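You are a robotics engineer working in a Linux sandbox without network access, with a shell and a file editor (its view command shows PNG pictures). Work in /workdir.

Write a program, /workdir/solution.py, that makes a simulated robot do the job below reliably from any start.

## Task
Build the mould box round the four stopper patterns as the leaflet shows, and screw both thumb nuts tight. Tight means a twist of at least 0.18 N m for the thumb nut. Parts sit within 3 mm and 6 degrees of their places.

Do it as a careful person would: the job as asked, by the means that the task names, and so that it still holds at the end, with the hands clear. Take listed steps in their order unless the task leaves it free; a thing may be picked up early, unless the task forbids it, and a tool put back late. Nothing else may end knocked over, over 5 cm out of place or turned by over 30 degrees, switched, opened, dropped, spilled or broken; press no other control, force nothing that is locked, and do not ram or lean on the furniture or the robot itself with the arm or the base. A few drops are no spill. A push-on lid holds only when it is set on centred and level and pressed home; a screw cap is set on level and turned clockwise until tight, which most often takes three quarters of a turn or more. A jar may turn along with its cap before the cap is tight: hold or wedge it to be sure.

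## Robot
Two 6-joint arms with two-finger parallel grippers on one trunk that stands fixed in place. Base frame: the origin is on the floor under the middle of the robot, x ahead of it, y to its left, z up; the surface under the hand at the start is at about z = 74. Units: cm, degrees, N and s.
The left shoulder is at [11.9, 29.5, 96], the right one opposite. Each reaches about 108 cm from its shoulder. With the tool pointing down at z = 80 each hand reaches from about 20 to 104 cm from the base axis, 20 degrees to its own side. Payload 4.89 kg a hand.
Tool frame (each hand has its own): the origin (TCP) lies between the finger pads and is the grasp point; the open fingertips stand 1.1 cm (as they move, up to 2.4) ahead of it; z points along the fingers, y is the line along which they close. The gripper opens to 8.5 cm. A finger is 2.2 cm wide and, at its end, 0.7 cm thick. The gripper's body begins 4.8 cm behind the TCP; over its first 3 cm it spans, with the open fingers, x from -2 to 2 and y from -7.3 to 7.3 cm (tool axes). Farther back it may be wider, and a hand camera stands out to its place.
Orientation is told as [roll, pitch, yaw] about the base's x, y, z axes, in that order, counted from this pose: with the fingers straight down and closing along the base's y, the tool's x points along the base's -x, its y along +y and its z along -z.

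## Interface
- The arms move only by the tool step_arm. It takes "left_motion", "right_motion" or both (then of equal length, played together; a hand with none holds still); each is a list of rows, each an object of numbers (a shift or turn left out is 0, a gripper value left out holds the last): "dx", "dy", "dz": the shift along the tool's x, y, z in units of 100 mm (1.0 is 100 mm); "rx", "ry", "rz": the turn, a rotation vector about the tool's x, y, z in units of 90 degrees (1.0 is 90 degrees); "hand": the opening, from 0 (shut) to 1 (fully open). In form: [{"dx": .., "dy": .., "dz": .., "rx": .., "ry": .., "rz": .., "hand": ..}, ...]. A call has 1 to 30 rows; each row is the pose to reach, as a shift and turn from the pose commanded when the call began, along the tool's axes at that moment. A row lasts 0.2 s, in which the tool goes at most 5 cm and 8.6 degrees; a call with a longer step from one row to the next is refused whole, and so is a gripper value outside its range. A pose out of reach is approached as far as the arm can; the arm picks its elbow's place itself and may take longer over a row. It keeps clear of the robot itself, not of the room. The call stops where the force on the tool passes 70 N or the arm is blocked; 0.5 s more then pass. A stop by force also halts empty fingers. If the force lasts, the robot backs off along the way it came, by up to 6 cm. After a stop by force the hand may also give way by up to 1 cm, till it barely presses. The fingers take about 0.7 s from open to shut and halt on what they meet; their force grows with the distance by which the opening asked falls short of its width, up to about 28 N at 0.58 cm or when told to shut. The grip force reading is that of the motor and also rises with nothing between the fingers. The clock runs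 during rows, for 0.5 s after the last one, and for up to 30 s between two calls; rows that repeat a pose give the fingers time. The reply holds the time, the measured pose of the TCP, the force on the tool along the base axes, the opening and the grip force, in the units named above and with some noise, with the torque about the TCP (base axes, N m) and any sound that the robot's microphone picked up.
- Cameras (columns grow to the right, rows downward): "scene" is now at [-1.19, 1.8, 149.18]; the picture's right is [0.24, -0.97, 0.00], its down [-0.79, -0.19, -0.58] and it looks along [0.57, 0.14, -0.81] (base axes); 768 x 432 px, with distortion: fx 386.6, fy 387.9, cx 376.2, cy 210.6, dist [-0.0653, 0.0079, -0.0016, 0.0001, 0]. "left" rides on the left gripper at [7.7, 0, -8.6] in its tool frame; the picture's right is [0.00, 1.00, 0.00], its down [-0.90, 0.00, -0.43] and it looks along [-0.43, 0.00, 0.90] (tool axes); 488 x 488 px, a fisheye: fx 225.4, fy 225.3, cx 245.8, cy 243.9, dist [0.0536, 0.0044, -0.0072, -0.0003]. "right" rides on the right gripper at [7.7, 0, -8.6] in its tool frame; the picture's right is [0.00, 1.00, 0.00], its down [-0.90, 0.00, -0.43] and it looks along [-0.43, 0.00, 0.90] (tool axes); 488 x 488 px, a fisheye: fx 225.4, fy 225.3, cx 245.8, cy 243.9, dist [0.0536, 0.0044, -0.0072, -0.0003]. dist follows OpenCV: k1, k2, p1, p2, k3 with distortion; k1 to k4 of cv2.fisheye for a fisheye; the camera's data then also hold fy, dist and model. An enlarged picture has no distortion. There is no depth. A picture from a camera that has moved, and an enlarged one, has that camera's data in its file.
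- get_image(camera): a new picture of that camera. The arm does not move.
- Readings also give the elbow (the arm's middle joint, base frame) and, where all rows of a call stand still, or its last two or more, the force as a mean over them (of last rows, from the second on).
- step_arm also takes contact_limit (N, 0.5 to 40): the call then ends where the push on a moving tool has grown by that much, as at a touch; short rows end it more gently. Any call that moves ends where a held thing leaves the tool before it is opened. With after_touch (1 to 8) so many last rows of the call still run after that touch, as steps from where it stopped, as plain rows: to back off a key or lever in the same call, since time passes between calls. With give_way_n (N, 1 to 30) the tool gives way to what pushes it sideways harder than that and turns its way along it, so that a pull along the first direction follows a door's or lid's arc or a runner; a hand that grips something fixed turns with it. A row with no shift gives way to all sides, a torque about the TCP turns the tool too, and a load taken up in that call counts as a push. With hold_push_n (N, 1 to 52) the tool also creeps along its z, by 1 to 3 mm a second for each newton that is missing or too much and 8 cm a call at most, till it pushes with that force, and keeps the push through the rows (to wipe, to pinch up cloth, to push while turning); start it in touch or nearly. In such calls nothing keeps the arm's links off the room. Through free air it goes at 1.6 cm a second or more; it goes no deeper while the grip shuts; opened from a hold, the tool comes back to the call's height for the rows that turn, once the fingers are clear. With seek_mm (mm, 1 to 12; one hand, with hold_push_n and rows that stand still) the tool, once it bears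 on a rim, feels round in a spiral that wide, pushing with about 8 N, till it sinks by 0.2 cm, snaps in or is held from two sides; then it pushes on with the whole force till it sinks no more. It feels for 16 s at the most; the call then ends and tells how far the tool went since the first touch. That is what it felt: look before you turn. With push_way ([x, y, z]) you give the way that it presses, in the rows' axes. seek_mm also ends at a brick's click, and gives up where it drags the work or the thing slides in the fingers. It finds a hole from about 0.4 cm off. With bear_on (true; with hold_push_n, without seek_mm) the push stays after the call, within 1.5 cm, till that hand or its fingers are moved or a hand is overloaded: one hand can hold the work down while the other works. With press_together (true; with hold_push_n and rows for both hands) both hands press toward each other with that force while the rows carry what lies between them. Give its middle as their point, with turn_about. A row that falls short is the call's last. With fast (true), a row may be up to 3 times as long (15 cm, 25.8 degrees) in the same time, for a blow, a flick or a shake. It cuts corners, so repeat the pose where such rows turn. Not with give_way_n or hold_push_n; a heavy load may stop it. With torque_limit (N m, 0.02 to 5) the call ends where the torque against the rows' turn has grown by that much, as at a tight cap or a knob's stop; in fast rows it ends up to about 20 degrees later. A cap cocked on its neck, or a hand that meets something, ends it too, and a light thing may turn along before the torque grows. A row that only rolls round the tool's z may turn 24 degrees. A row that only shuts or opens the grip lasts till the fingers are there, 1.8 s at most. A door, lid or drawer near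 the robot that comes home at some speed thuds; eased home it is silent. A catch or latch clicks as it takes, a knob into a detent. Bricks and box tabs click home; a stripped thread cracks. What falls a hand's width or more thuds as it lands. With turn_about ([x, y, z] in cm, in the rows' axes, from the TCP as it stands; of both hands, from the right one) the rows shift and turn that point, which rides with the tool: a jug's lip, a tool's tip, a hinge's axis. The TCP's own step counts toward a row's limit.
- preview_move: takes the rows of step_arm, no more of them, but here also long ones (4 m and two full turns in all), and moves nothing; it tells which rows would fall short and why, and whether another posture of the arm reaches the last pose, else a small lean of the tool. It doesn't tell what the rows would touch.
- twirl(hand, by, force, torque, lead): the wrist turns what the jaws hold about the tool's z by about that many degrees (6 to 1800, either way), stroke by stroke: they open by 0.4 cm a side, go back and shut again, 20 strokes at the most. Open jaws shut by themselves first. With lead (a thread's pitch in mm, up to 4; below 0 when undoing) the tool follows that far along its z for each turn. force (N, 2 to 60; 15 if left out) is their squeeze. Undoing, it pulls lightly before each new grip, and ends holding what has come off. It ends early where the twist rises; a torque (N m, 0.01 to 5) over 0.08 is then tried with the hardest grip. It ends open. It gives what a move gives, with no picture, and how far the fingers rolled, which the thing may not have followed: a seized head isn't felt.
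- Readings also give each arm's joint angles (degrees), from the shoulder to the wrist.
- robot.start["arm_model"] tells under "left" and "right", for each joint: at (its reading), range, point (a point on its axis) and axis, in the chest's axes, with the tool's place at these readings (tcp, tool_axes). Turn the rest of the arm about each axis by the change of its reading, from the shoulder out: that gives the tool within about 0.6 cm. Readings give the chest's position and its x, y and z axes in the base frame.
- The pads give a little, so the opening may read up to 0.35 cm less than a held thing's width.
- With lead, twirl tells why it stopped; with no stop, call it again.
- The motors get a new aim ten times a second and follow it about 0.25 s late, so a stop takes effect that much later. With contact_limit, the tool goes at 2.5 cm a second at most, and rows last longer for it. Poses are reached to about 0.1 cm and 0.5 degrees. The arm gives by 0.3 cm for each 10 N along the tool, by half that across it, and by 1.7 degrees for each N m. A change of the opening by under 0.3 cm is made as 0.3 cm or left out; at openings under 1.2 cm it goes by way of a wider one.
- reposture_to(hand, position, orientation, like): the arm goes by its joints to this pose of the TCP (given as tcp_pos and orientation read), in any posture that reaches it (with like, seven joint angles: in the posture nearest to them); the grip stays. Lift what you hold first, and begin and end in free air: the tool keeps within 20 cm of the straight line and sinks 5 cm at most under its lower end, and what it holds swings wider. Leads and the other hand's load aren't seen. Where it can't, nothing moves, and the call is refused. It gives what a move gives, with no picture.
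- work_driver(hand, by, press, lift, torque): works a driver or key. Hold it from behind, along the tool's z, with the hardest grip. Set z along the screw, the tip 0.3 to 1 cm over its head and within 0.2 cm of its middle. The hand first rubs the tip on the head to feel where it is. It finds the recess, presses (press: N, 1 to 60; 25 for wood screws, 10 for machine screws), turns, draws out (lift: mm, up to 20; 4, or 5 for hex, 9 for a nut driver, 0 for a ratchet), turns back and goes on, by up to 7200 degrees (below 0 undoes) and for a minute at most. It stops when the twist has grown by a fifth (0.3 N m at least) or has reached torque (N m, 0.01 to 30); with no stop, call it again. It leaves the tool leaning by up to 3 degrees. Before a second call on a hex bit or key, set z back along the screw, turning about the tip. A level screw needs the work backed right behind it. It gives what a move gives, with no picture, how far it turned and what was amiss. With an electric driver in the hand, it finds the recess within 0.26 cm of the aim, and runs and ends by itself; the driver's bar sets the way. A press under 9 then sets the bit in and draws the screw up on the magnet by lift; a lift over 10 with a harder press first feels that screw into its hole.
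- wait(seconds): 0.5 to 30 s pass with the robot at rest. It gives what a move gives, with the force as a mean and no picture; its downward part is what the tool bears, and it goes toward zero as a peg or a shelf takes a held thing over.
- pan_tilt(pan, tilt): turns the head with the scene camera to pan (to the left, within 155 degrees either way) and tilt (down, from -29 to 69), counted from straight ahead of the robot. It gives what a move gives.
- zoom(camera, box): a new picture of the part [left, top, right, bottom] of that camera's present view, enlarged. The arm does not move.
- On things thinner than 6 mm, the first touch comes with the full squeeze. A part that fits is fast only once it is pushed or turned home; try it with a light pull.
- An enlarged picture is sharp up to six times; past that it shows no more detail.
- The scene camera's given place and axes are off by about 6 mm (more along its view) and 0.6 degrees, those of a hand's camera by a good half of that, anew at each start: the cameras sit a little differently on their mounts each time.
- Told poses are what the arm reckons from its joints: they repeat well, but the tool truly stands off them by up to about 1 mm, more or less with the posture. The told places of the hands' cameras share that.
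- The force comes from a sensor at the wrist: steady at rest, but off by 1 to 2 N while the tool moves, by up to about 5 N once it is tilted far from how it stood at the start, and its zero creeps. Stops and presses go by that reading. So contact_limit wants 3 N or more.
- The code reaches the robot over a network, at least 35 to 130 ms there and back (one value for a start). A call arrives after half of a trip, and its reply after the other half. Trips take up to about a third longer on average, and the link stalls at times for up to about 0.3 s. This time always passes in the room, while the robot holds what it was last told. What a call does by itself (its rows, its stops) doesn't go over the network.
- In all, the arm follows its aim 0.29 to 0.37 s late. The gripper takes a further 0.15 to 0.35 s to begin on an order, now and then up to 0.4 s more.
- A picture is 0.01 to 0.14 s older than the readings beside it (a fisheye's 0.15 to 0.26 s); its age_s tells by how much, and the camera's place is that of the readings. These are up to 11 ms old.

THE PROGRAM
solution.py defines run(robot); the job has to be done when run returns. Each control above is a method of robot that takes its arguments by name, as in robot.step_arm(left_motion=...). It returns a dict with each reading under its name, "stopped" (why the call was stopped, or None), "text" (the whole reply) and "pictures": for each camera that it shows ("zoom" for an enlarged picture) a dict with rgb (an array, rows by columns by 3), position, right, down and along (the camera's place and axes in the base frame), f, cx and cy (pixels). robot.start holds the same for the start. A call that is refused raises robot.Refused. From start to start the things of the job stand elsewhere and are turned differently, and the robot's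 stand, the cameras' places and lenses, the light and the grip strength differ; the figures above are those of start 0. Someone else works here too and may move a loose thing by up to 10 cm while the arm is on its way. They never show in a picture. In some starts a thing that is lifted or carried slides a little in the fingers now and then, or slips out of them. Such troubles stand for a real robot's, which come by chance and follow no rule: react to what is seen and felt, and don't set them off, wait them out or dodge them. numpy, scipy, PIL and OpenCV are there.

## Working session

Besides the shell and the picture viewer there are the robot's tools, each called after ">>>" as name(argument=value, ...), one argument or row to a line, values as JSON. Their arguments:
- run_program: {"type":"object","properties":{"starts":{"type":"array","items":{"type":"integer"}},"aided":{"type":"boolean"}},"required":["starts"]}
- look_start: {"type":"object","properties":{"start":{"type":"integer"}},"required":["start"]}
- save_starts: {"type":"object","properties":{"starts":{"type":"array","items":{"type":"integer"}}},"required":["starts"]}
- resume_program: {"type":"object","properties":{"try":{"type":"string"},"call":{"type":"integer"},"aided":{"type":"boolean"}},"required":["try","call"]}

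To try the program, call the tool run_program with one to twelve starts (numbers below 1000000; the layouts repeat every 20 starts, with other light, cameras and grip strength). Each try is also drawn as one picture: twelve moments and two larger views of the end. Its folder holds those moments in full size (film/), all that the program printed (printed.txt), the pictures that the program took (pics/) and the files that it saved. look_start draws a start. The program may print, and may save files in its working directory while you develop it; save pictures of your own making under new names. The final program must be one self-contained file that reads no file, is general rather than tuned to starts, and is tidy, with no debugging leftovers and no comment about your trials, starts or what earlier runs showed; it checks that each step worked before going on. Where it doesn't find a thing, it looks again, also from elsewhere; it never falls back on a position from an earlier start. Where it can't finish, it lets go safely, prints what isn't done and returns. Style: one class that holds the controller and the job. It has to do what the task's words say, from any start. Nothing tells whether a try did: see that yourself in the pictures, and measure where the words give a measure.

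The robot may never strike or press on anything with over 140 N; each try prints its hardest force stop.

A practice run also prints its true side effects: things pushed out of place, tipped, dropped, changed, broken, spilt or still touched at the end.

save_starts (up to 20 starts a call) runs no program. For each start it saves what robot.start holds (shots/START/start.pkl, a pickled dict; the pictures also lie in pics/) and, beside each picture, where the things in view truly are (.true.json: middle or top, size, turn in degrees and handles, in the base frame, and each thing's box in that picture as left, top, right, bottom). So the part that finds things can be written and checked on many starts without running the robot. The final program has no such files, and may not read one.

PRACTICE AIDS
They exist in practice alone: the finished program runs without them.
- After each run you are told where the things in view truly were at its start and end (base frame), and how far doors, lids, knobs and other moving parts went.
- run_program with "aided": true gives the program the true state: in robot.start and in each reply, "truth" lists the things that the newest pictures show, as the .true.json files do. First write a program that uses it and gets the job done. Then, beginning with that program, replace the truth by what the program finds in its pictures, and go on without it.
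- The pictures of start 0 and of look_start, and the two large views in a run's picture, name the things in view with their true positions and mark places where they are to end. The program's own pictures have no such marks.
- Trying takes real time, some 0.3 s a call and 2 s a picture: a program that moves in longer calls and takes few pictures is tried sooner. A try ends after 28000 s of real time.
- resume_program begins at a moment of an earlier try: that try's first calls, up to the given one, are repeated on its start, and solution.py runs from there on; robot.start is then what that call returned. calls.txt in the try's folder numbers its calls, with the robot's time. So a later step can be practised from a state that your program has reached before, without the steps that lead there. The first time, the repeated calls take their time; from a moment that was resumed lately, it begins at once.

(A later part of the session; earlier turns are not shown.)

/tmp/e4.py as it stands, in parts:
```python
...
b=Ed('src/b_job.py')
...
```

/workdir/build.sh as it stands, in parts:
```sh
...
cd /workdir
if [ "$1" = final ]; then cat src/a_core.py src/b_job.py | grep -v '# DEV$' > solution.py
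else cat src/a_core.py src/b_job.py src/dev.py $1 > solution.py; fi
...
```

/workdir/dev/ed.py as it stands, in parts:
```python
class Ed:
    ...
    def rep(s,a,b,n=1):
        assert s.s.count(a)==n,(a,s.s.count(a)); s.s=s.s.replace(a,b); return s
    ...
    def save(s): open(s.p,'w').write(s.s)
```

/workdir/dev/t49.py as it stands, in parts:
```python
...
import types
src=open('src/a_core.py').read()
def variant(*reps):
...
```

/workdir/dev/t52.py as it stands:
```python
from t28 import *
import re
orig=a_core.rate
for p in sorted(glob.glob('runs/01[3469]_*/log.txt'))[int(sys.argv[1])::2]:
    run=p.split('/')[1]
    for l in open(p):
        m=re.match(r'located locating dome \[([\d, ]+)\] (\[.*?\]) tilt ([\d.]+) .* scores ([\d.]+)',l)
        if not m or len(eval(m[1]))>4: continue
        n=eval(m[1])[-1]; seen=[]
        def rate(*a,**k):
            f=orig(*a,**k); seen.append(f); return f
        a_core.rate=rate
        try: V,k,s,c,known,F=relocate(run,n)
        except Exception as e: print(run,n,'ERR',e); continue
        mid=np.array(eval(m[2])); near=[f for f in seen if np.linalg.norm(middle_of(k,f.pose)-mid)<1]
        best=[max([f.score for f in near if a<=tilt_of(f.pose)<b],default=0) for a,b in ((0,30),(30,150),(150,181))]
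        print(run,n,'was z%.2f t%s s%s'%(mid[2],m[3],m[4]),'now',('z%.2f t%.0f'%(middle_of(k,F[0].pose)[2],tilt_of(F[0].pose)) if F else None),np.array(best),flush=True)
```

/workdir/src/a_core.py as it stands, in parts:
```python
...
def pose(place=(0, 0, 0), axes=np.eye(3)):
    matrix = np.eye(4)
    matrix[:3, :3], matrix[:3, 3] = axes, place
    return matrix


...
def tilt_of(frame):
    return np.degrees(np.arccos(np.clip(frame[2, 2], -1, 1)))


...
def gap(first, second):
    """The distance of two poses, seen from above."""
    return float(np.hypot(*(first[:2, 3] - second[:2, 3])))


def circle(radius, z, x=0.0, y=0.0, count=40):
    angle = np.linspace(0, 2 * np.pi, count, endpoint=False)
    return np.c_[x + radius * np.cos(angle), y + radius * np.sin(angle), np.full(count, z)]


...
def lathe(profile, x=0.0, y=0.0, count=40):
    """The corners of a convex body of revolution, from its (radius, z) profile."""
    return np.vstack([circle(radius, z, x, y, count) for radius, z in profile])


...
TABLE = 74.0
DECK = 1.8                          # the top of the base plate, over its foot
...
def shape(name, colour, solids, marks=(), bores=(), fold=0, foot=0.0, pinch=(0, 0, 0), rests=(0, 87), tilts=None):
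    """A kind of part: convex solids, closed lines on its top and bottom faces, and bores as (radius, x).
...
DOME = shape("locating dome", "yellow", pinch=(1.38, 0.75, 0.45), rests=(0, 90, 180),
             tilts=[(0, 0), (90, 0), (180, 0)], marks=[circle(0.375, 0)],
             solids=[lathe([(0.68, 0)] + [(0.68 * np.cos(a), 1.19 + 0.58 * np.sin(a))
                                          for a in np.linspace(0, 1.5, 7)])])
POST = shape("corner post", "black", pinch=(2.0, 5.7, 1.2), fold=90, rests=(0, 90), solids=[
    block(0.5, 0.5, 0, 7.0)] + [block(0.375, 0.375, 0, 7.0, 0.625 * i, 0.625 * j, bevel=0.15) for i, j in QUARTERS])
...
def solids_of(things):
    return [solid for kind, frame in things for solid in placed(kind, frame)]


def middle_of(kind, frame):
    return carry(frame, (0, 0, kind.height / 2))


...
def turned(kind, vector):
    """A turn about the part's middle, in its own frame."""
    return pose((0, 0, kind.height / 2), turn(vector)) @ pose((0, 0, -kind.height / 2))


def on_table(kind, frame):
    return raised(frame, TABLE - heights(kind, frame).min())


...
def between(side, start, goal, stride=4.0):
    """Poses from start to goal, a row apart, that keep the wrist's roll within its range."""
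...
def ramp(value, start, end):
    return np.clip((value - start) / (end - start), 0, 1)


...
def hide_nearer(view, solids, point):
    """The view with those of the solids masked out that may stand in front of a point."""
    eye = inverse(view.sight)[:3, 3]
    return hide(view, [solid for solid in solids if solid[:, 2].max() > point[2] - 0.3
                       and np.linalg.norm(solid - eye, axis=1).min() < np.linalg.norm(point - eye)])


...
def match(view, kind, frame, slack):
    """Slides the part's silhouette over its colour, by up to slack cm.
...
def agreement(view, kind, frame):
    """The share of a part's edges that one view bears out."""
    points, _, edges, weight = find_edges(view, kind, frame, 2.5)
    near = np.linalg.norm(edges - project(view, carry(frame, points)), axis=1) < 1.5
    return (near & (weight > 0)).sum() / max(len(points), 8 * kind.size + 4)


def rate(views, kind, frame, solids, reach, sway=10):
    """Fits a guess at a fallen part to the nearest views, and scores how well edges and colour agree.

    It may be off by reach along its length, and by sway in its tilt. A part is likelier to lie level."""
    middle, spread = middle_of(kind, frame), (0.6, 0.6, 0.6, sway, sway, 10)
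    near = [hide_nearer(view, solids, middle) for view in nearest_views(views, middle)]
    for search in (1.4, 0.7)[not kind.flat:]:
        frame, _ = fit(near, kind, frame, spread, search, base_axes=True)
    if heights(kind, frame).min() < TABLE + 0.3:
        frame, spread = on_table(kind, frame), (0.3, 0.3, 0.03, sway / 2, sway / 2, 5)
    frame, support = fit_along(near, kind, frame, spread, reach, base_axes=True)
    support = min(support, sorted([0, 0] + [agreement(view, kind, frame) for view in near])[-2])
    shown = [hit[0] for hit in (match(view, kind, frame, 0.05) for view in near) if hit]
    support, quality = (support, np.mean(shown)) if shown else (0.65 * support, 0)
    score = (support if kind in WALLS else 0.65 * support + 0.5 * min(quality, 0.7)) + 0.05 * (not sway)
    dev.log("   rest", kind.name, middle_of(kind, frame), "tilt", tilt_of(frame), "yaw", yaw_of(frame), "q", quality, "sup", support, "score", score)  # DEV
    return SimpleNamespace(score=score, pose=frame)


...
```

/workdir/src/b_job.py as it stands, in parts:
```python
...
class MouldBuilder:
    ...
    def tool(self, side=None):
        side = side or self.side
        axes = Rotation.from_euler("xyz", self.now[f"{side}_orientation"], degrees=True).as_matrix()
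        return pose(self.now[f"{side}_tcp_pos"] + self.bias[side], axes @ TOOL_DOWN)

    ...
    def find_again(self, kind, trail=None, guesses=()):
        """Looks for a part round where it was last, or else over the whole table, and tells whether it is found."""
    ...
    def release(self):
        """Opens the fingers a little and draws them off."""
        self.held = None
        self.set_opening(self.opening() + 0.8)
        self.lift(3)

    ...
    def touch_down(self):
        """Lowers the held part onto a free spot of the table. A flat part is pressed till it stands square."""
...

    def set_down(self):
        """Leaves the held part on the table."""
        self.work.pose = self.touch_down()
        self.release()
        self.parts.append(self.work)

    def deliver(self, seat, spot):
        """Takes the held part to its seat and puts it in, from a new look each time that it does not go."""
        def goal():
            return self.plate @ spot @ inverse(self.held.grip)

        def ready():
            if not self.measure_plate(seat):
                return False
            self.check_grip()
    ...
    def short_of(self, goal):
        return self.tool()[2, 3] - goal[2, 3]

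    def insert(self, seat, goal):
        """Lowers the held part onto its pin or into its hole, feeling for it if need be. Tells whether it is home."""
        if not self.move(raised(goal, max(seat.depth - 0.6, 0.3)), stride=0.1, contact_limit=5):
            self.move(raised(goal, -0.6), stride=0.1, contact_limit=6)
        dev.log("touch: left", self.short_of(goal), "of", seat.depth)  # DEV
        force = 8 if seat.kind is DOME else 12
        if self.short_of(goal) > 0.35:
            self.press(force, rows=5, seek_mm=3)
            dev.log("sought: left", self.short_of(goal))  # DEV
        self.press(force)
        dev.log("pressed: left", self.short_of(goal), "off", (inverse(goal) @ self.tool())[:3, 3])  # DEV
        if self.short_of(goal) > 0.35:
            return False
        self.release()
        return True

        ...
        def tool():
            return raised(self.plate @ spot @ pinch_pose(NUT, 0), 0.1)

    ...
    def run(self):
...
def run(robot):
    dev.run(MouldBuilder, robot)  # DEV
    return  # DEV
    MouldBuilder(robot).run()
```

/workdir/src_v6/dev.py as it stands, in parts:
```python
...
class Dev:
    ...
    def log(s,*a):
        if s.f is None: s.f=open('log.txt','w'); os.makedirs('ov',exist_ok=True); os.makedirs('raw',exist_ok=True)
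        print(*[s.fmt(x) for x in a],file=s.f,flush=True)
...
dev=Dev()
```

```bash
cd /workdir && python - <<'EOF'
import sys; sys.path[:0]=['dev']
from ed import Ed
e=Ed('src/a_core.py')
e.rep('''             tilts=[(0, 0), (90, 0), (180, 0)], marks=[circle(0.375, 0)],
''','''             tilts=[(0, 0), (90, 0), (180, 0)],
''').rep('''POST = shape(''','''DOME_HOLE = shape("hole of a dome", "yellow", [lathe([(0.375, 0), (0.375, 0.01)])])
POST = shape(''').save()
e=Ed('dev/t52.py')
e.rep("        print(run,n,'was","        inv=max([f for f in near if tilt_of(f.pose)>150],key=lambda f:f.score,default=None); sol=solids_of(known)\n        ag=np.array([agreement(hide_nearer(v,sol,mid),DOME_HOLE,inv.pose) for v in V]) if inv else None\n        print(run,n,'was").rep("np.array(best),","np.array(best),ag,").rep("'runs/01[3469]_*/log.txt'","'runs/01[469]_*/log.txt'").save()
EOF
(timeout 560 python dev/t52.py 0 > /tmp/a0.txt 2>&1 & timeout 560 python dev/t52.py 1 > /tmp/a1.txt 2>&1; wait); sort /tmp/a0.txt /tmp/a1.txt | sed 's/_start/_/; s/ was z[0-9.]*//; s/ s[01]\.[0-9]* now//' | cut -c1-100
```

```text
014_0 107 t0.00 z74.88 t0 [0.96 0.7  0.69] [0.57 0.86 0.57 0.57]
014_0 111 t0.00 z74.89 t0 [1.02 0.71 0.73] [0.6  0.45 0.4  0.25]
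014_0 126 t0.00 z74.88 t0 [0.88 0.67 0.71] [0.57 0.71 0.43 0.43]
014_0 130 t0.00 z74.88 t0 [1.02 0.72 0.72] [0.55 0.4  0.5  0.38]
014_0 80 t0.00 z74.88 t0 [0.96 0.69 0.73] [0.43 0.71 0.71 0.43]
014_0 84 t0.00 z74.90 t0 [1.02 0.75 0.74] [0.35 0.47 0.58 0.52]
014_1 90 t0.00 z76.67 t0 [0.72 0.46 0.  ] [0.57 0.29 0.57 0.43]
014_1 94 t0.00 z76.23 t180 [0.94 0.62 0.98] [0.45 0.26 0.11 0.41]
014_10 119 t0.00 z74.89 t0 [1.05 0.93 0.96] [0.29 0.57 0.43 0.57]
014_10 123 t0.00 z74.89 t0 [1.05 0.88 0.87] [0.21 0.6  0.4  0.64]
014_15 110 t0.00 z74.89 t0 [1.   0.71 0.77] [0.43 0.71 0.57 0.14]
014_15 114 t0.00 z74.95 t0 [1.03 0.73 0.68] [0.47 0.6  0.33 0.53]
014_16 121 t0.00 z74.89 t0 [0.91 0.6  0.7 ] [0.29 0.71 0.71 0.57]
014_16 125 t0.00 z74.90 t0 [1.03 0.69 0.61] [0.43 0.68 0.47 0.33]
014_17 124 t94.90 z76.52 t94 [0.68 0.77 0.68] [0.43 0.57 0.29 0.43]
014_17 128 t91.04 z76.57 t91 [0.71 0.91 0.75] [0.33 0.48 0.53 0.45]
014_2 106 t0.00 z74.88 t0 [0.99 0.69 0.71] [0.43 0.71 0.57 0.29]
014_2 110 t0.00 z74.91 t0 [1.05 0.7  0.71] [0.21 0.45 0.62 0.74]
014_3 125 t88.42 z74.69 t91 [0.64 0.77 0.62] [0.29 0.29 0.57 0.29]
014_3 129 t87.18 z74.74 t85 [0.77 0.79 0.69] [0.29 0.32 0.52 0.63]
014_3 144 t85.93 z74.70 t88 [0.74 0.79 0.61] [0.57 0.14 0.43 0.43]
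014_3 148 t87.74 z74.75 t86 [0.76 0.79 0.74] [0.33 0.43 0.6  0.44]
014_3 180 t87.77 z74.88 t0 [0.84 0.83 0.65] [0.57 0.43 0.43 0.71]
014_3 184 t95.40 z74.74 t95 [0.7  0.91 0.74] [0.21 0.5  0.65 0.32]
014_4 102 t0.00 z76.30 t180 [0.81 0.67 0.87] [0.43 0.29 0.14 0.29]
014_4 106 t0.00 z76.74 t0 [1.02 0.74 0.92] [0.18 0.28 0.11 0.45]
014_4 129 t0.00 z74.89 t0 [1.04 0.79 0.9 ] [0.57 0.71 0.57 0.29]
014_4 133 t0.00 z74.90 t0 [1.02 0.87 0.67] [0.42 0.54 0.31 0.17]
014_5 129 t88.15 z74.68 t90 [0.76 0.88 0.77] [0.43 0.43 0.71 0.14]
014_5 133 t90.81 z74.70 t90 [0.73 0.96 0.79] [0.68 0.31 0.65 0.19]
014_5 151 t88.18 z74.72 t88 [0.77 0.96 0.65] [0.71 0.38 0.62 0.43]
014_5 155 t90.20 z74.75 t90 [0.75 0.94 0.78] [0.42 0.45 0.6  0.42]
014_7 106 t91.03 z74.68 t91 [0.59 0.68 0.62] [0.43 0.43 0.43 0.43]
014_7 110 t91.10 z74.72 t92 [0.8  0.98 0.67] [0.35 0.21 0.32 0.4 ]
014_7 124 t91.53 z74.69 t90 [0.65 0.94 0.65] [0.57 0.71 0.71 0.43]
014_7 128 t90.64 z74.71 t91 [0.62 0.98 0.66] [0.55 0.26 0.47 0.35]
014_7 134 t91.41 z74.68 t90 [0.7  0.72 0.66] [0.43 0.57 0.71 0.43]
014_7 138 t92.01 z74.72 t93 [0.73 0.98 0.64] [0.4  0.32 0.42 0.35]
014_7 144 t90.38 z74.69 t91 [0.64 0.92 0.66] [0.57 0.43 0.71 0.43]
014_7 148 t91.11 z74.71 t91 [0.72 0.97 0.72] [0.25 0.21 0.63 0.3 ]
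014_7 87 t0.00 z74.89 t0 [0.93 0.64 0.66] [0.14 0.57 0.71 0.43]
014_7 91 t0.00 z74.88 t0 [1.02 0.67 0.67] [0.32 0.65 0.29 0.21]
016_40 117 t0.00 z76.74 t0 [0.87 0.52 0.82] [0.   0.   0.   0.43]
016_40 121 t0.00 z76.75 t0 [0.91 0.59 0.84] [0.5  0.62 0.43 0.4 ]
016_40 128 t0.00 z74.91 t2 [0.97 0.69 0.72] [0.57 0.71 0.57 0.57]
016_40 132 t0.00 z74.89 t0 [0.92 0.75 0.68] [0.25 0.6  0.35 0.25]
016_40 147 t89.15 z74.68 t90 [0.71 0.88 0.79] [0.43 0.43 0.43 0.29]
016_40 151 t90.71 z74.72 t91 [0.74 0.95 0.73] [0.21 0.53 0.53 0.42]
016_44 121 t0.00 z74.88 t0 [1.02 0.82 0.84] [0.43 0.43 0.57 0.43]
016_44 125 t0.00 z74.87 t0 [1.03 0.81 0.71] [0.19 0.55 0.18 0.12]
016_44 132 t92.00 z74.88 t180 [0.53 0.51 0.63] [0.14 0.14 0.   0.  ]
016_44 136 t94.46 z74.69 t93 [0.65 0.94 0.62] [0.24 0.06 0.45 0.47]
016_44 141 t94.50 z74.69 t89 [0.69 0.7  0.53] [0.57 0.43 0.   0.14]
016_44 145 t97.82 z74.70 t98 [0.68 0.93 0.59] [0.48 0.24 0.42 0.58]
016_44 150 t89.48 z74.93 t4 [0.66 0.64 0.58] [0.57 0.   0.   0.29]
016_44 154 t92.02 z74.68 t93 [0.6  0.96 0.6 ] [0.67 0.12 0.1  0.35]
016_44 160 t90.57 z74.68 t91 [0.58 0.7  0.58] [0.71 0.   0.14 0.29]
016_44 164 t95.16 z74.73 t99 [0.72 0.96 0.72] [0.43 0.12 0.45 0.42]
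016_44 220 t67.14 z75.45 t180 [0.35 0.35 0.4 ] [0.32 0.   0.   0.  ]
016_47 113 t0.00 z74.89 t0 [1.05 0.83 0.91] [0.43 0.43 0.71 0.43]
016_47 117 t0.00 z74.92 t0 [1.03 0.87 0.76] [0.44 0.38 0.54 0.17]
016_50 138 t1.92 z76.30 t180 [0.83 0.55 0.89] [0.14 0.   0.   0.29]
016_50 142 t0.00 z76.82 t0 [1.   0.66 0.89] [0.41 0.   0.   0.41]
016_50 150 t0.00 z74.88 t180 [0.82 0.75 0.86] [0.29 0.43 0.43 0.57]
016_50 154 t0.00 z75.50 t0 [0.96 0.78 0.88] [0.84 0.71 0.21 0.95]
016_50 176 t91.41 z76.59 t91 [0.82 0.94 0.84] [0.43 0.14 0.29 0.43]
016_50 180 t90.33 z76.56 t91 [0.   0.92 0.73] [0.59 0.38 0.38 0.59]
016_50 187 t88.96 z74.70 t89 [0.81 0.94 0.7 ] [0.29 0.14 0.29 0.29]
016_50 191 t91.58 z74.72 t92 [0.74 0.97 0.75] [0.32 0.45 0.86 0.47]
016_52 87 t89.36 z74.69 t90 [0.86 0.94 0.73] [0.14 0.43 0.14 0.43]
016_52 91 t87.98 z74.71 t88 [0.84 1.   0.79] [0.53 0.8  0.57 0.56]
016_54 95 t91.27 z74.69 t93 [0.59 0.81 0.61] [0.57 0.57 0.57 0.14]
016_54 99 t92.33 z74.71 t93 [0.73 0.94 0.67] [0.35 0.45 0.4  0.3 ]
016_57 123 t0.00 z74.89 t0 [0.9  0.58 0.75] [0.29 0.57 0.57 0.43]
016_57 127 t0.00 z74.90 t0 [1.03 0.76 0.58] [0.2  0.5  0.39 0.38]
016_59 125 t0.00 z76.16 t180 [0.72 0.44 0.79] [0.29 0.   0.43 0.29]
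016_59 129 t0.00 z76.69 t0 [0.99 0.66 0.95] [0.53 0.33 0.38 0.37]
019_2002 119 t2.31 z75.57 t0 [0.87 0.67 0.8 ] [0.71 0.43 0.43 0.86]
019_2002 123 t0.00 z75.37 t0 [0.94 0.69 0.88] [1.   0.75 0.9  0.6 ]
019_2002 159 t7.28 z76.42 t0 [0.64 0.4  0.53] [0.   0.   0.   0.29]
019_2002 163 t2.58 z76.72 t180 [0.92 0.74 1.  ] [1.   0.86 0.67 1.  ]
019_2002 183 t0.00 z76.80 t180 [0.8  0.61 0.86] [0.86 0.71 0.71 0.86]
019_2002 187 t0.00 z77.20 t0 [0.94 0.59 0.89] [1.   0.59 0.91 1.  ]
019_2002 223 t0.00 z76.76 t180 [0.84 0.6  0.89] [0.86 0.71 0.71 0.86]
019_2002 227 t0.00 z76.74 t180 [0.91 0.55 0.97] [1. 1. 1. 1.]
019_2002 263 t0.00 z77.30 t0 [0.88 0.51 0.84] [0.86 0.71 0.71 0.86]
019_2002 267 t0.00 z77.24 t0 [0.96 0.58 0.88] [0.95 1.   0.86 1.  ]
019_2002 296 t88.83 z74.69 t89 [0.8  0.88 0.71] [0.43 0.43 0.43 0.57]
019_2002 300 t92.47 z74.67 t93 [0.69 1.   0.78] [0.2  0.5  0.57 0.59]
```

```bash
cd /workdir && cat > dev/t53.py <<'EOF'
import re,glob,collections,numpy as np
rows=collections.defaultdict(list); n=collections.Counter(); sought=collections.Counter(); fails=collections.Counter()
for p in sorted(glob.glob('runs/01[2-9]_*/log.txt')):
    if '017_' in p or '018_' in p: continue
    L=[l for l in open(p) if not l.startswith('   ')]; kind=None
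    for i,l in enumerate(L):
        if l.startswith('plan '): kind=re.match(r'plan (.+?) (left|right)',l)[1]
        m=re.match(r'pressed: left (\S+) off (\[.*\])',l)
        if m:
            left=float(m[1]); off=np.hypot(*eval(m[2])[:2]); n[kind]+=1; s=L[i-1].startswith('sought'); sought[kind]+=s
            if left>.35: fails[kind]+=1; continue
            nxt=next((x for x in L[i+1:] if x.startswith(('=====','located','END','TROUBLE'))),'')
            ok=nxt.startswith(('=====','END'))
            if off>.25 or not ok: print(p[5:-8],kind,'left',left,'off %.2f'%off,'sought' if s else '','ok' if ok else 'NOT '+nxt[:60].strip())
print({k:(n[k],sought[k],fails[k]) for k in n})
EOF
python dev/t53.py
```

```text
012_start17 short wall left 0.2 off 0.15  NOT TROUBLE not seated
012_start9 corner post left 0.02 off 0.47 sought ok
013_start1 short wall left -0.05 off 0.06  NOT located long wall [331, 332, 333, 334, 335, 336, 337, 338, 3
013_start11 long wall left 0.01 off 0.06  NOT located long wall [201, 202, 203, 204] none
013_start11 long wall left 0.02 off 0.04  NOT located long wall [251, 252, 253, 254] none
013_start11 short wall left 0.02 off 0.08  NOT located short wall [305, 306, 307, 308] [100.67,-47.35,75.72
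013_start11 short wall left 0.24 off 0.04  NOT located short wall [359, 360, 361, 362] [100.77,-47.76,75.33
013_start12 clamp bar left -1.11 off 0.06  NOT located clamp bar [312, 313, 314, 315] none
013_start12 funnel left -1.13 off 0.80  NOT located funnel [456, 457, 458, 459] [60.13,-47.69,75.44] til
013_start12 funnel left -1.15 off 0.05  NOT located funnel [502, 503, 504, 505] [47.79,7.78,82.37] tilt
013_start12 funnel left -1.17 off 0.08  NOT located funnel [520, 521, 522, 523] [47.75,7.78,82.36] tilt
013_start12 funnel left -1.13 off 0.11  NOT located funnel [538, 539, 540, 541] [47.76,7.75,82.36] tilt
013_start12 funnel left -1.14 off 0.07  NOT located funnel [556, 557, 558, 559] [47.77,7.77,82.36] tilt
013_start12 funnel left -1.14 off 0.06  NOT located funnel [574, 575, 576, 577] [47.73,7.8,82.34] tilt 3
013_start12 funnel left -1.14 off 0.11  NOT located funnel [592, 593, 594, 595] [47.77,7.78,82.37] tilt
013_start12 funnel left -1.14 off 0.04  NOT located funnel [610, 611, 612, 613] [47.76,7.76,82.39] tilt
013_start12 funnel left -1.11 off 0.09  NOT located funnel [665, 666, 667, 668] [47.76,7.75,82.36] tilt
013_start12 funnel left -1.12 off 0.07  NOT located funnel [683, 684, 685, 686] [47.8,7.77,82.38] tilt 4
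013_start12 funnel left -1.13 off 0.06  NOT located funnel [701, 702, 703, 704] [47.79,7.74,82.35] tilt
013_start12 funnel left -1.12 off 0.09  NOT located funnel [719, 720, 721, 722] [47.78,7.76,82.37] tilt
013_start12 funnel left -1.14 off 0.08  NOT located funnel [737, 738, 739, 740] [47.77,7.79,82.36] tilt
013_start12 funnel left -1.14 off 0.04  NOT located funnel [755, 756, 757, 758] [47.78,7.78,82.35] tilt
013_start12 funnel left -1.11 off 0.10  NOT located funnel [773, 774, 775, 776] [47.78,7.74,82.32] tilt
013_start12 funnel left -1.11 off 0.15  NOT located funnel [791, 792, 793, 794] [60.07,-47.53,75.44] til
013_start13 locating dome left -0.04 off 0.04  NOT located locating dome [162, 163, 164, 165, 166, 167, 168, 16
013_start14 clamp bar left -0.93 off 0.03  NOT located clamp bar [421, 422, 423, 424] none
013_start14 funnel left 0.0 off 0.16 sought NOT located funnel [564, 565, 566, 567] none
013_start14 funnel left 0.02 off 0.04  NOT located funnel [606, 607, 608, 609] none
013_start14 funnel left 0.03 off 0.02  NOT located funnel [648, 649, 650, 651] [40.89,0.14,75.45] tilt
013_start14 funnel left -1.14 off 0.73  NOT located funnel [666, 667, 668, 669] none
013_start14 funnel left -1.17 off 0.14  NOT located funnel [708, 709, 710, 711] [57.52,4.01,82.29] tilt
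013_start14 funnel left -1.26 off 0.08  NOT located funnel [726, 727, 728, 729] [57.47,4.,82.32] tilt 4.
013_start14 funnel left -1.21 off 0.16  NOT located funnel [744, 745, 746, 747] [57.49,4.,82.34] tilt 5.
013_start14 funnel left -1.24 off 0.13  NOT located funnel [762, 763, 764, 765] [57.46,4.05,82.34] tilt
013_start14 funnel left -1.19 off 0.14  NOT located funnel [780, 781, 782, 783] [57.45,4.,82.33] tilt 5.
013_start14 funnel left -1.19 off 0.14  NOT located funnel [798, 799, 800, 801] [57.47,4.01,82.33] tilt
013_start14 funnel left -1.2 off 0.13  NOT located funnel [816, 817, 818, 819] [57.49,4.01,82.34] tilt
013_start14 funnel left -1.16 off 0.14  NOT located funnel [834, 835, 836, 837] [57.6,3.97,82.63] tilt 2
013_start14 funnel left -1.17 off 0.13  NOT located funnel [880, 881, 882, 883] [57.46,4.02,82.33] tilt
013_start14 funnel left -1.2 off 0.07  NOT located funnel [898, 899, 900, 901] [57.48,3.99,82.34] tilt
013_start14 funnel left -1.19 off 0.13  NOT located funnel [916, 917, 918, 919] [57.47,4.01,82.32] tilt
013_start14 funnel left -1.25 off 0.14  NOT located funnel [934, 935, 936, 937] [57.47,4.01,82.35] tilt
013_start14 funnel left -1.15 off 0.16  NOT located funnel [952, 953, 954, 955] [57.46,4.,82.32] tilt 6.
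013_start16 clamp bar left -1.02 off 0.05  NOT located clamp bar [302, 303, 304, 305] none
013_start18 long wall left 0.15 off 0.02  NOT located long wall [234, 235, 236, 237] [98.69,-59.99,74.63]
013_start18 long wall left 0.03 off 0.04  NOT located long wall [288, 289, 290, 291] [97.99,-59.81,74.7] t
013_start18 clamp bar left -0.87 off 0.03  NOT located clamp bar [445, 446, 447, 448] none
013_start3 funnel left 0.3 off 0.13 sought NOT located funnel [488, 489, 490, 491] [45.77,11.75,75.46] tilt
013_start3 funnel left -0.87 off 0.68  NOT located funnel [506, 507, 508, 509] none
013_start6 ball pattern left 0.2 off 0.37 sought NOT located ball pattern [88, 89, 90, 91] [59.55,19.92,78.01] ti
013_start6 ball pattern left 0.14 off 0.63 sought ok
013_start6 clamp bar left -1.07 off 0.09 sought NOT located clamp bar [367, 368, 369, 370] none
013_start6 clamp bar left -1.09 off 0.37 sought NOT located clamp bar [409, 410, 411, 412] [54.92,17.63,81.24] t
013_start6 clamp bar left -1.08 off 0.54 sought NOT located clamp bar [427, 428, 429, 430] [54.92,17.63,81.18] t
013_start6 clamp bar left -1.18 off 0.47 sought NOT located clamp bar [445, 446, 447, 448] [54.95,17.61,81.21] t
013_start6 clamp bar left -1.07 off 0.83 sought NOT located clamp bar [463, 464, 465, 466] [54.93,17.66,81.2] ti
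013_start6 clamp bar left -1.08 off 0.29 sought NOT located clamp bar [481, 482, 483, 484] [54.96,17.65,81.22] t
013_start6 clamp bar left -1.1 off 0.41 sought NOT located clamp bar [499, 500, 501, 502] none
013_start6 clamp bar left -1.17 off 0.28 sought NOT located clamp bar [541, 542, 543, 544] [54.93,17.69,81.21] t
013_start6 clamp bar left -1.06 off 0.14 sought NOT located clamp bar [559, 560, 561, 562] [54.94,17.66,81.2] ti
013_start6 clamp bar left -1.1 off 0.18 sought NOT located clamp bar [577, 578, 579, 580] [54.95,17.68,81.22] t
013_start6 clamp bar left -1.04 off 0.05  NOT located clamp bar [595, 596, 597, 598] [54.93,17.66,81.23] t
013_start7 clamp bar left -1.2 off 0.24 sought NOT located clamp bar [247, 248, 249, 250] none
013_start7 funnel left -1.16 off 0.07  NOT located funnel [404, 405, 406, 407] [65.15,-52.33,75.44] til
014_start0 corner post left -0.05 off 0.39 sought ok
014_start0 funnel left -0.09 off 0.25 sought ok
014_start1 corner post left 0.0 off 0.27 sought ok
014_start17 ball pattern left 0.04 off 0.06  NOT located ball pattern [92, 93, 94, 95] [67.14,24.62,77.91] ti
016_start40 corner post left 0.01 off 0.31 sought ok
016_start44 locating dome left -0.07 off 0.04  NOT located locating dome [193, 194, 195, 196, 197, 198, 199, 20
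016_start46 funnel left 0.18 off 0.10  NOT located funnel [297, 298, 299, 300] [53.96,17.6,84.24] tilt
016_start46 funnel left -0.07 off 0.33 sought ok
016_start50 locating dome left 0.33 off 0.99 sought NOT located locating dome [173, 174, 175, 176] [75.83,4.34,76.59
016_start56 locating dome left 0.05 off 0.04  NOT located locating dome [135, 136, 137, 138, 139, 140, 141, 14
016_start59 clamp bar left -0.18 off 0.30 sought ok
016_start59 funnel left -0.13 off 0.45 sought ok
019_start2002 locating dome left -0.05 off 0.64 sought NOT located locating dome [156, 157, 158, 159] [55.31,7.46,76.51
019_start2002 locating dome left -0.01 off 0.57 sought NOT located locating dome [180, 181, 182, 183] [55.53,9.13,77.26
019_start2002 locating dome left -0.02 off 0.52 sought NOT located locating dome [220, 221, 222, 223] [55.57,9.12,77.23
019_start2002 locating dome left 0.01 off 0.61 sought NOT located locating dome [260, 261, 262, 263] [56.21,8.97,77.27
{'drum pattern': (55, 0, 0), 'pointed pattern': (55, 0, 0), 'faceted pattern': (53, 0, 0), 'ball pattern': (56, 3, 1), 'locating dome': (238, 29, 23), 'corner post': (195, 11, 4), 'long wall': (94, 0, 8), 'short wall': (81, 0, 3), 'clamp bar': (50, 19, 4), 'funnel': (70, 7, 2)}
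```

```bash
cd /workdir && python - <<'EOF'
import sys; sys.path[:0]=['dev']
from ed import Ed
e=Ed('src/a_core.py')
e.rep('''             tilts=[(0, 0), (90, 0), (180, 0)],
''','''             tilts=[(0, 0), (90, 0), (180, 0)], marks=[circle(0.375, 0)],
''').rep('''DOME_HOLE = shape("hole of a dome", "yellow", [lathe([(0.375, 0), (0.375, 0.01)])])
''','')
e.rep('''    It may be off by reach along its length, and by sway in its tilt. A part is likelier to lie level."""''','''    It may be off by reach along its length, and by sway in its tilt. A part is likelier to lie level.
    A dome that stands on its head has the outline of an upright one that hovers."""''')
e.rep('''    dev.log("   rest"''','''    if kind is DOME and tilt_of(frame) < 30:
        score -= 0.15 * ramp(min(abs(frame[2, 3] - TABLE - ground) for ground in (0, DECK)), 0.2, 0.4)
    dev.log("   rest"''')
e.save()
e=Ed('src/b_job.py')
e.rep('''        if self.short_of(goal) > 0.35:
            return False
        self.release()
        return True

    def slide_in''','''        if self.short_of(goal) > 0.35 or gap(self.tool(), goal) > 0.5:
            return False
        self.release()
        return True

    def slide_in''')
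e.between('    def set_down(self):','    def deliver','''    def set_down(self):
        """Leaves the held part on the table. One that would not go into its seat is looked at afresh."""
        part = self.work
        part.pose = self.touch_down()
        self.release()
        if part.seat:
            self.find_again(part.kind, middle_of(part.kind, part.pose), [part.pose])
        else:
            self.parts.append(part)

''')
e.save()
e=Ed('dev/t52.py')
e.between("        inv=max","        print(run,n,'was","").rep("np.array(best),ag,","np.array(best),").rep("'runs/01[469]_*/log.txt'","'runs/01[69]_*/log.txt'").save()
EOF
(timeout 560 python dev/t52.py 0 > /tmp/a0.txt 2>&1 & timeout 560 python dev/t52.py 1 > /tmp/a1.txt 2>&1; wait); sort /tmp/a0.txt /tmp/a1.txt | sed 's/_start/_/; s/ was z[0-9.]*//; s/ s[01]\.[0-9]* now//' | cut -c1-100 | awk '{a=substr($3,2)+0; b=substr($5,2)+0; if (a-b>20||b-a>20||/019/) print}'
cat > dev/x_flip.py <<'EOF'


def experiment(b):
    survey=b.survey
    def fake():
        survey()
        d=[p for p in b.parts if p.kind is DOME]
        for p in d[:2]: p.pose=on_table(DOME,p.pose@turned(DOME,(180,0,0)))
        dev.log('FAKE flip')
    b.survey=fake
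    b.run()
EOF
./build.sh dev/x_flip.py
```

```text
016_44 132 t92.00 z74.88 t179 [0.53 0.51 0.69]
016_44 150 t89.48 z74.93 t4 [0.66 0.64 0.58]
016_44 160 t90.57 z74.88 t180 [0.58 0.7  0.73]
016_50 150 t0.00 z74.89 t180 [0.7  0.75 0.89]
016_50 154 t0.00 z74.95 t180 [0.77 0.72 0.94]
019_2002 119 t2.31 z74.89 t180 [0.68 0.57 0.85]
019_2002 123 t0.00 z74.89 t180 [0.74 0.69 0.99]
019_2002 159 t7.28 z76.28 t180 [0.57 0.48 0.8 ]
019_2002 163 t2.58 z76.72 t180 [0.77 0.69 1.  ]
019_2002 183 t0.00 z76.75 t180 [0.65 0.6  0.89]
019_2002 187 t0.00 z76.72 t180 [0.75 0.59 0.96]
019_2002 223 t0.00 z76.70 t180 [0.69 0.59 0.87]
019_2002 227 t0.00 z76.73 t180 [0.76 0.5  0.98]
019_2002 263 t0.00 z76.75 t180 [0.7  0.55 0.88]
019_2002 267 t0.00 z76.71 t180 [0.76 0.57 0.97]
019_2002 296 t88.83 z74.68 t91 [0.75 0.89 0.76]
019_2002 300 t92.47 z74.68 t95 [0.69 0.96 0.75]
```

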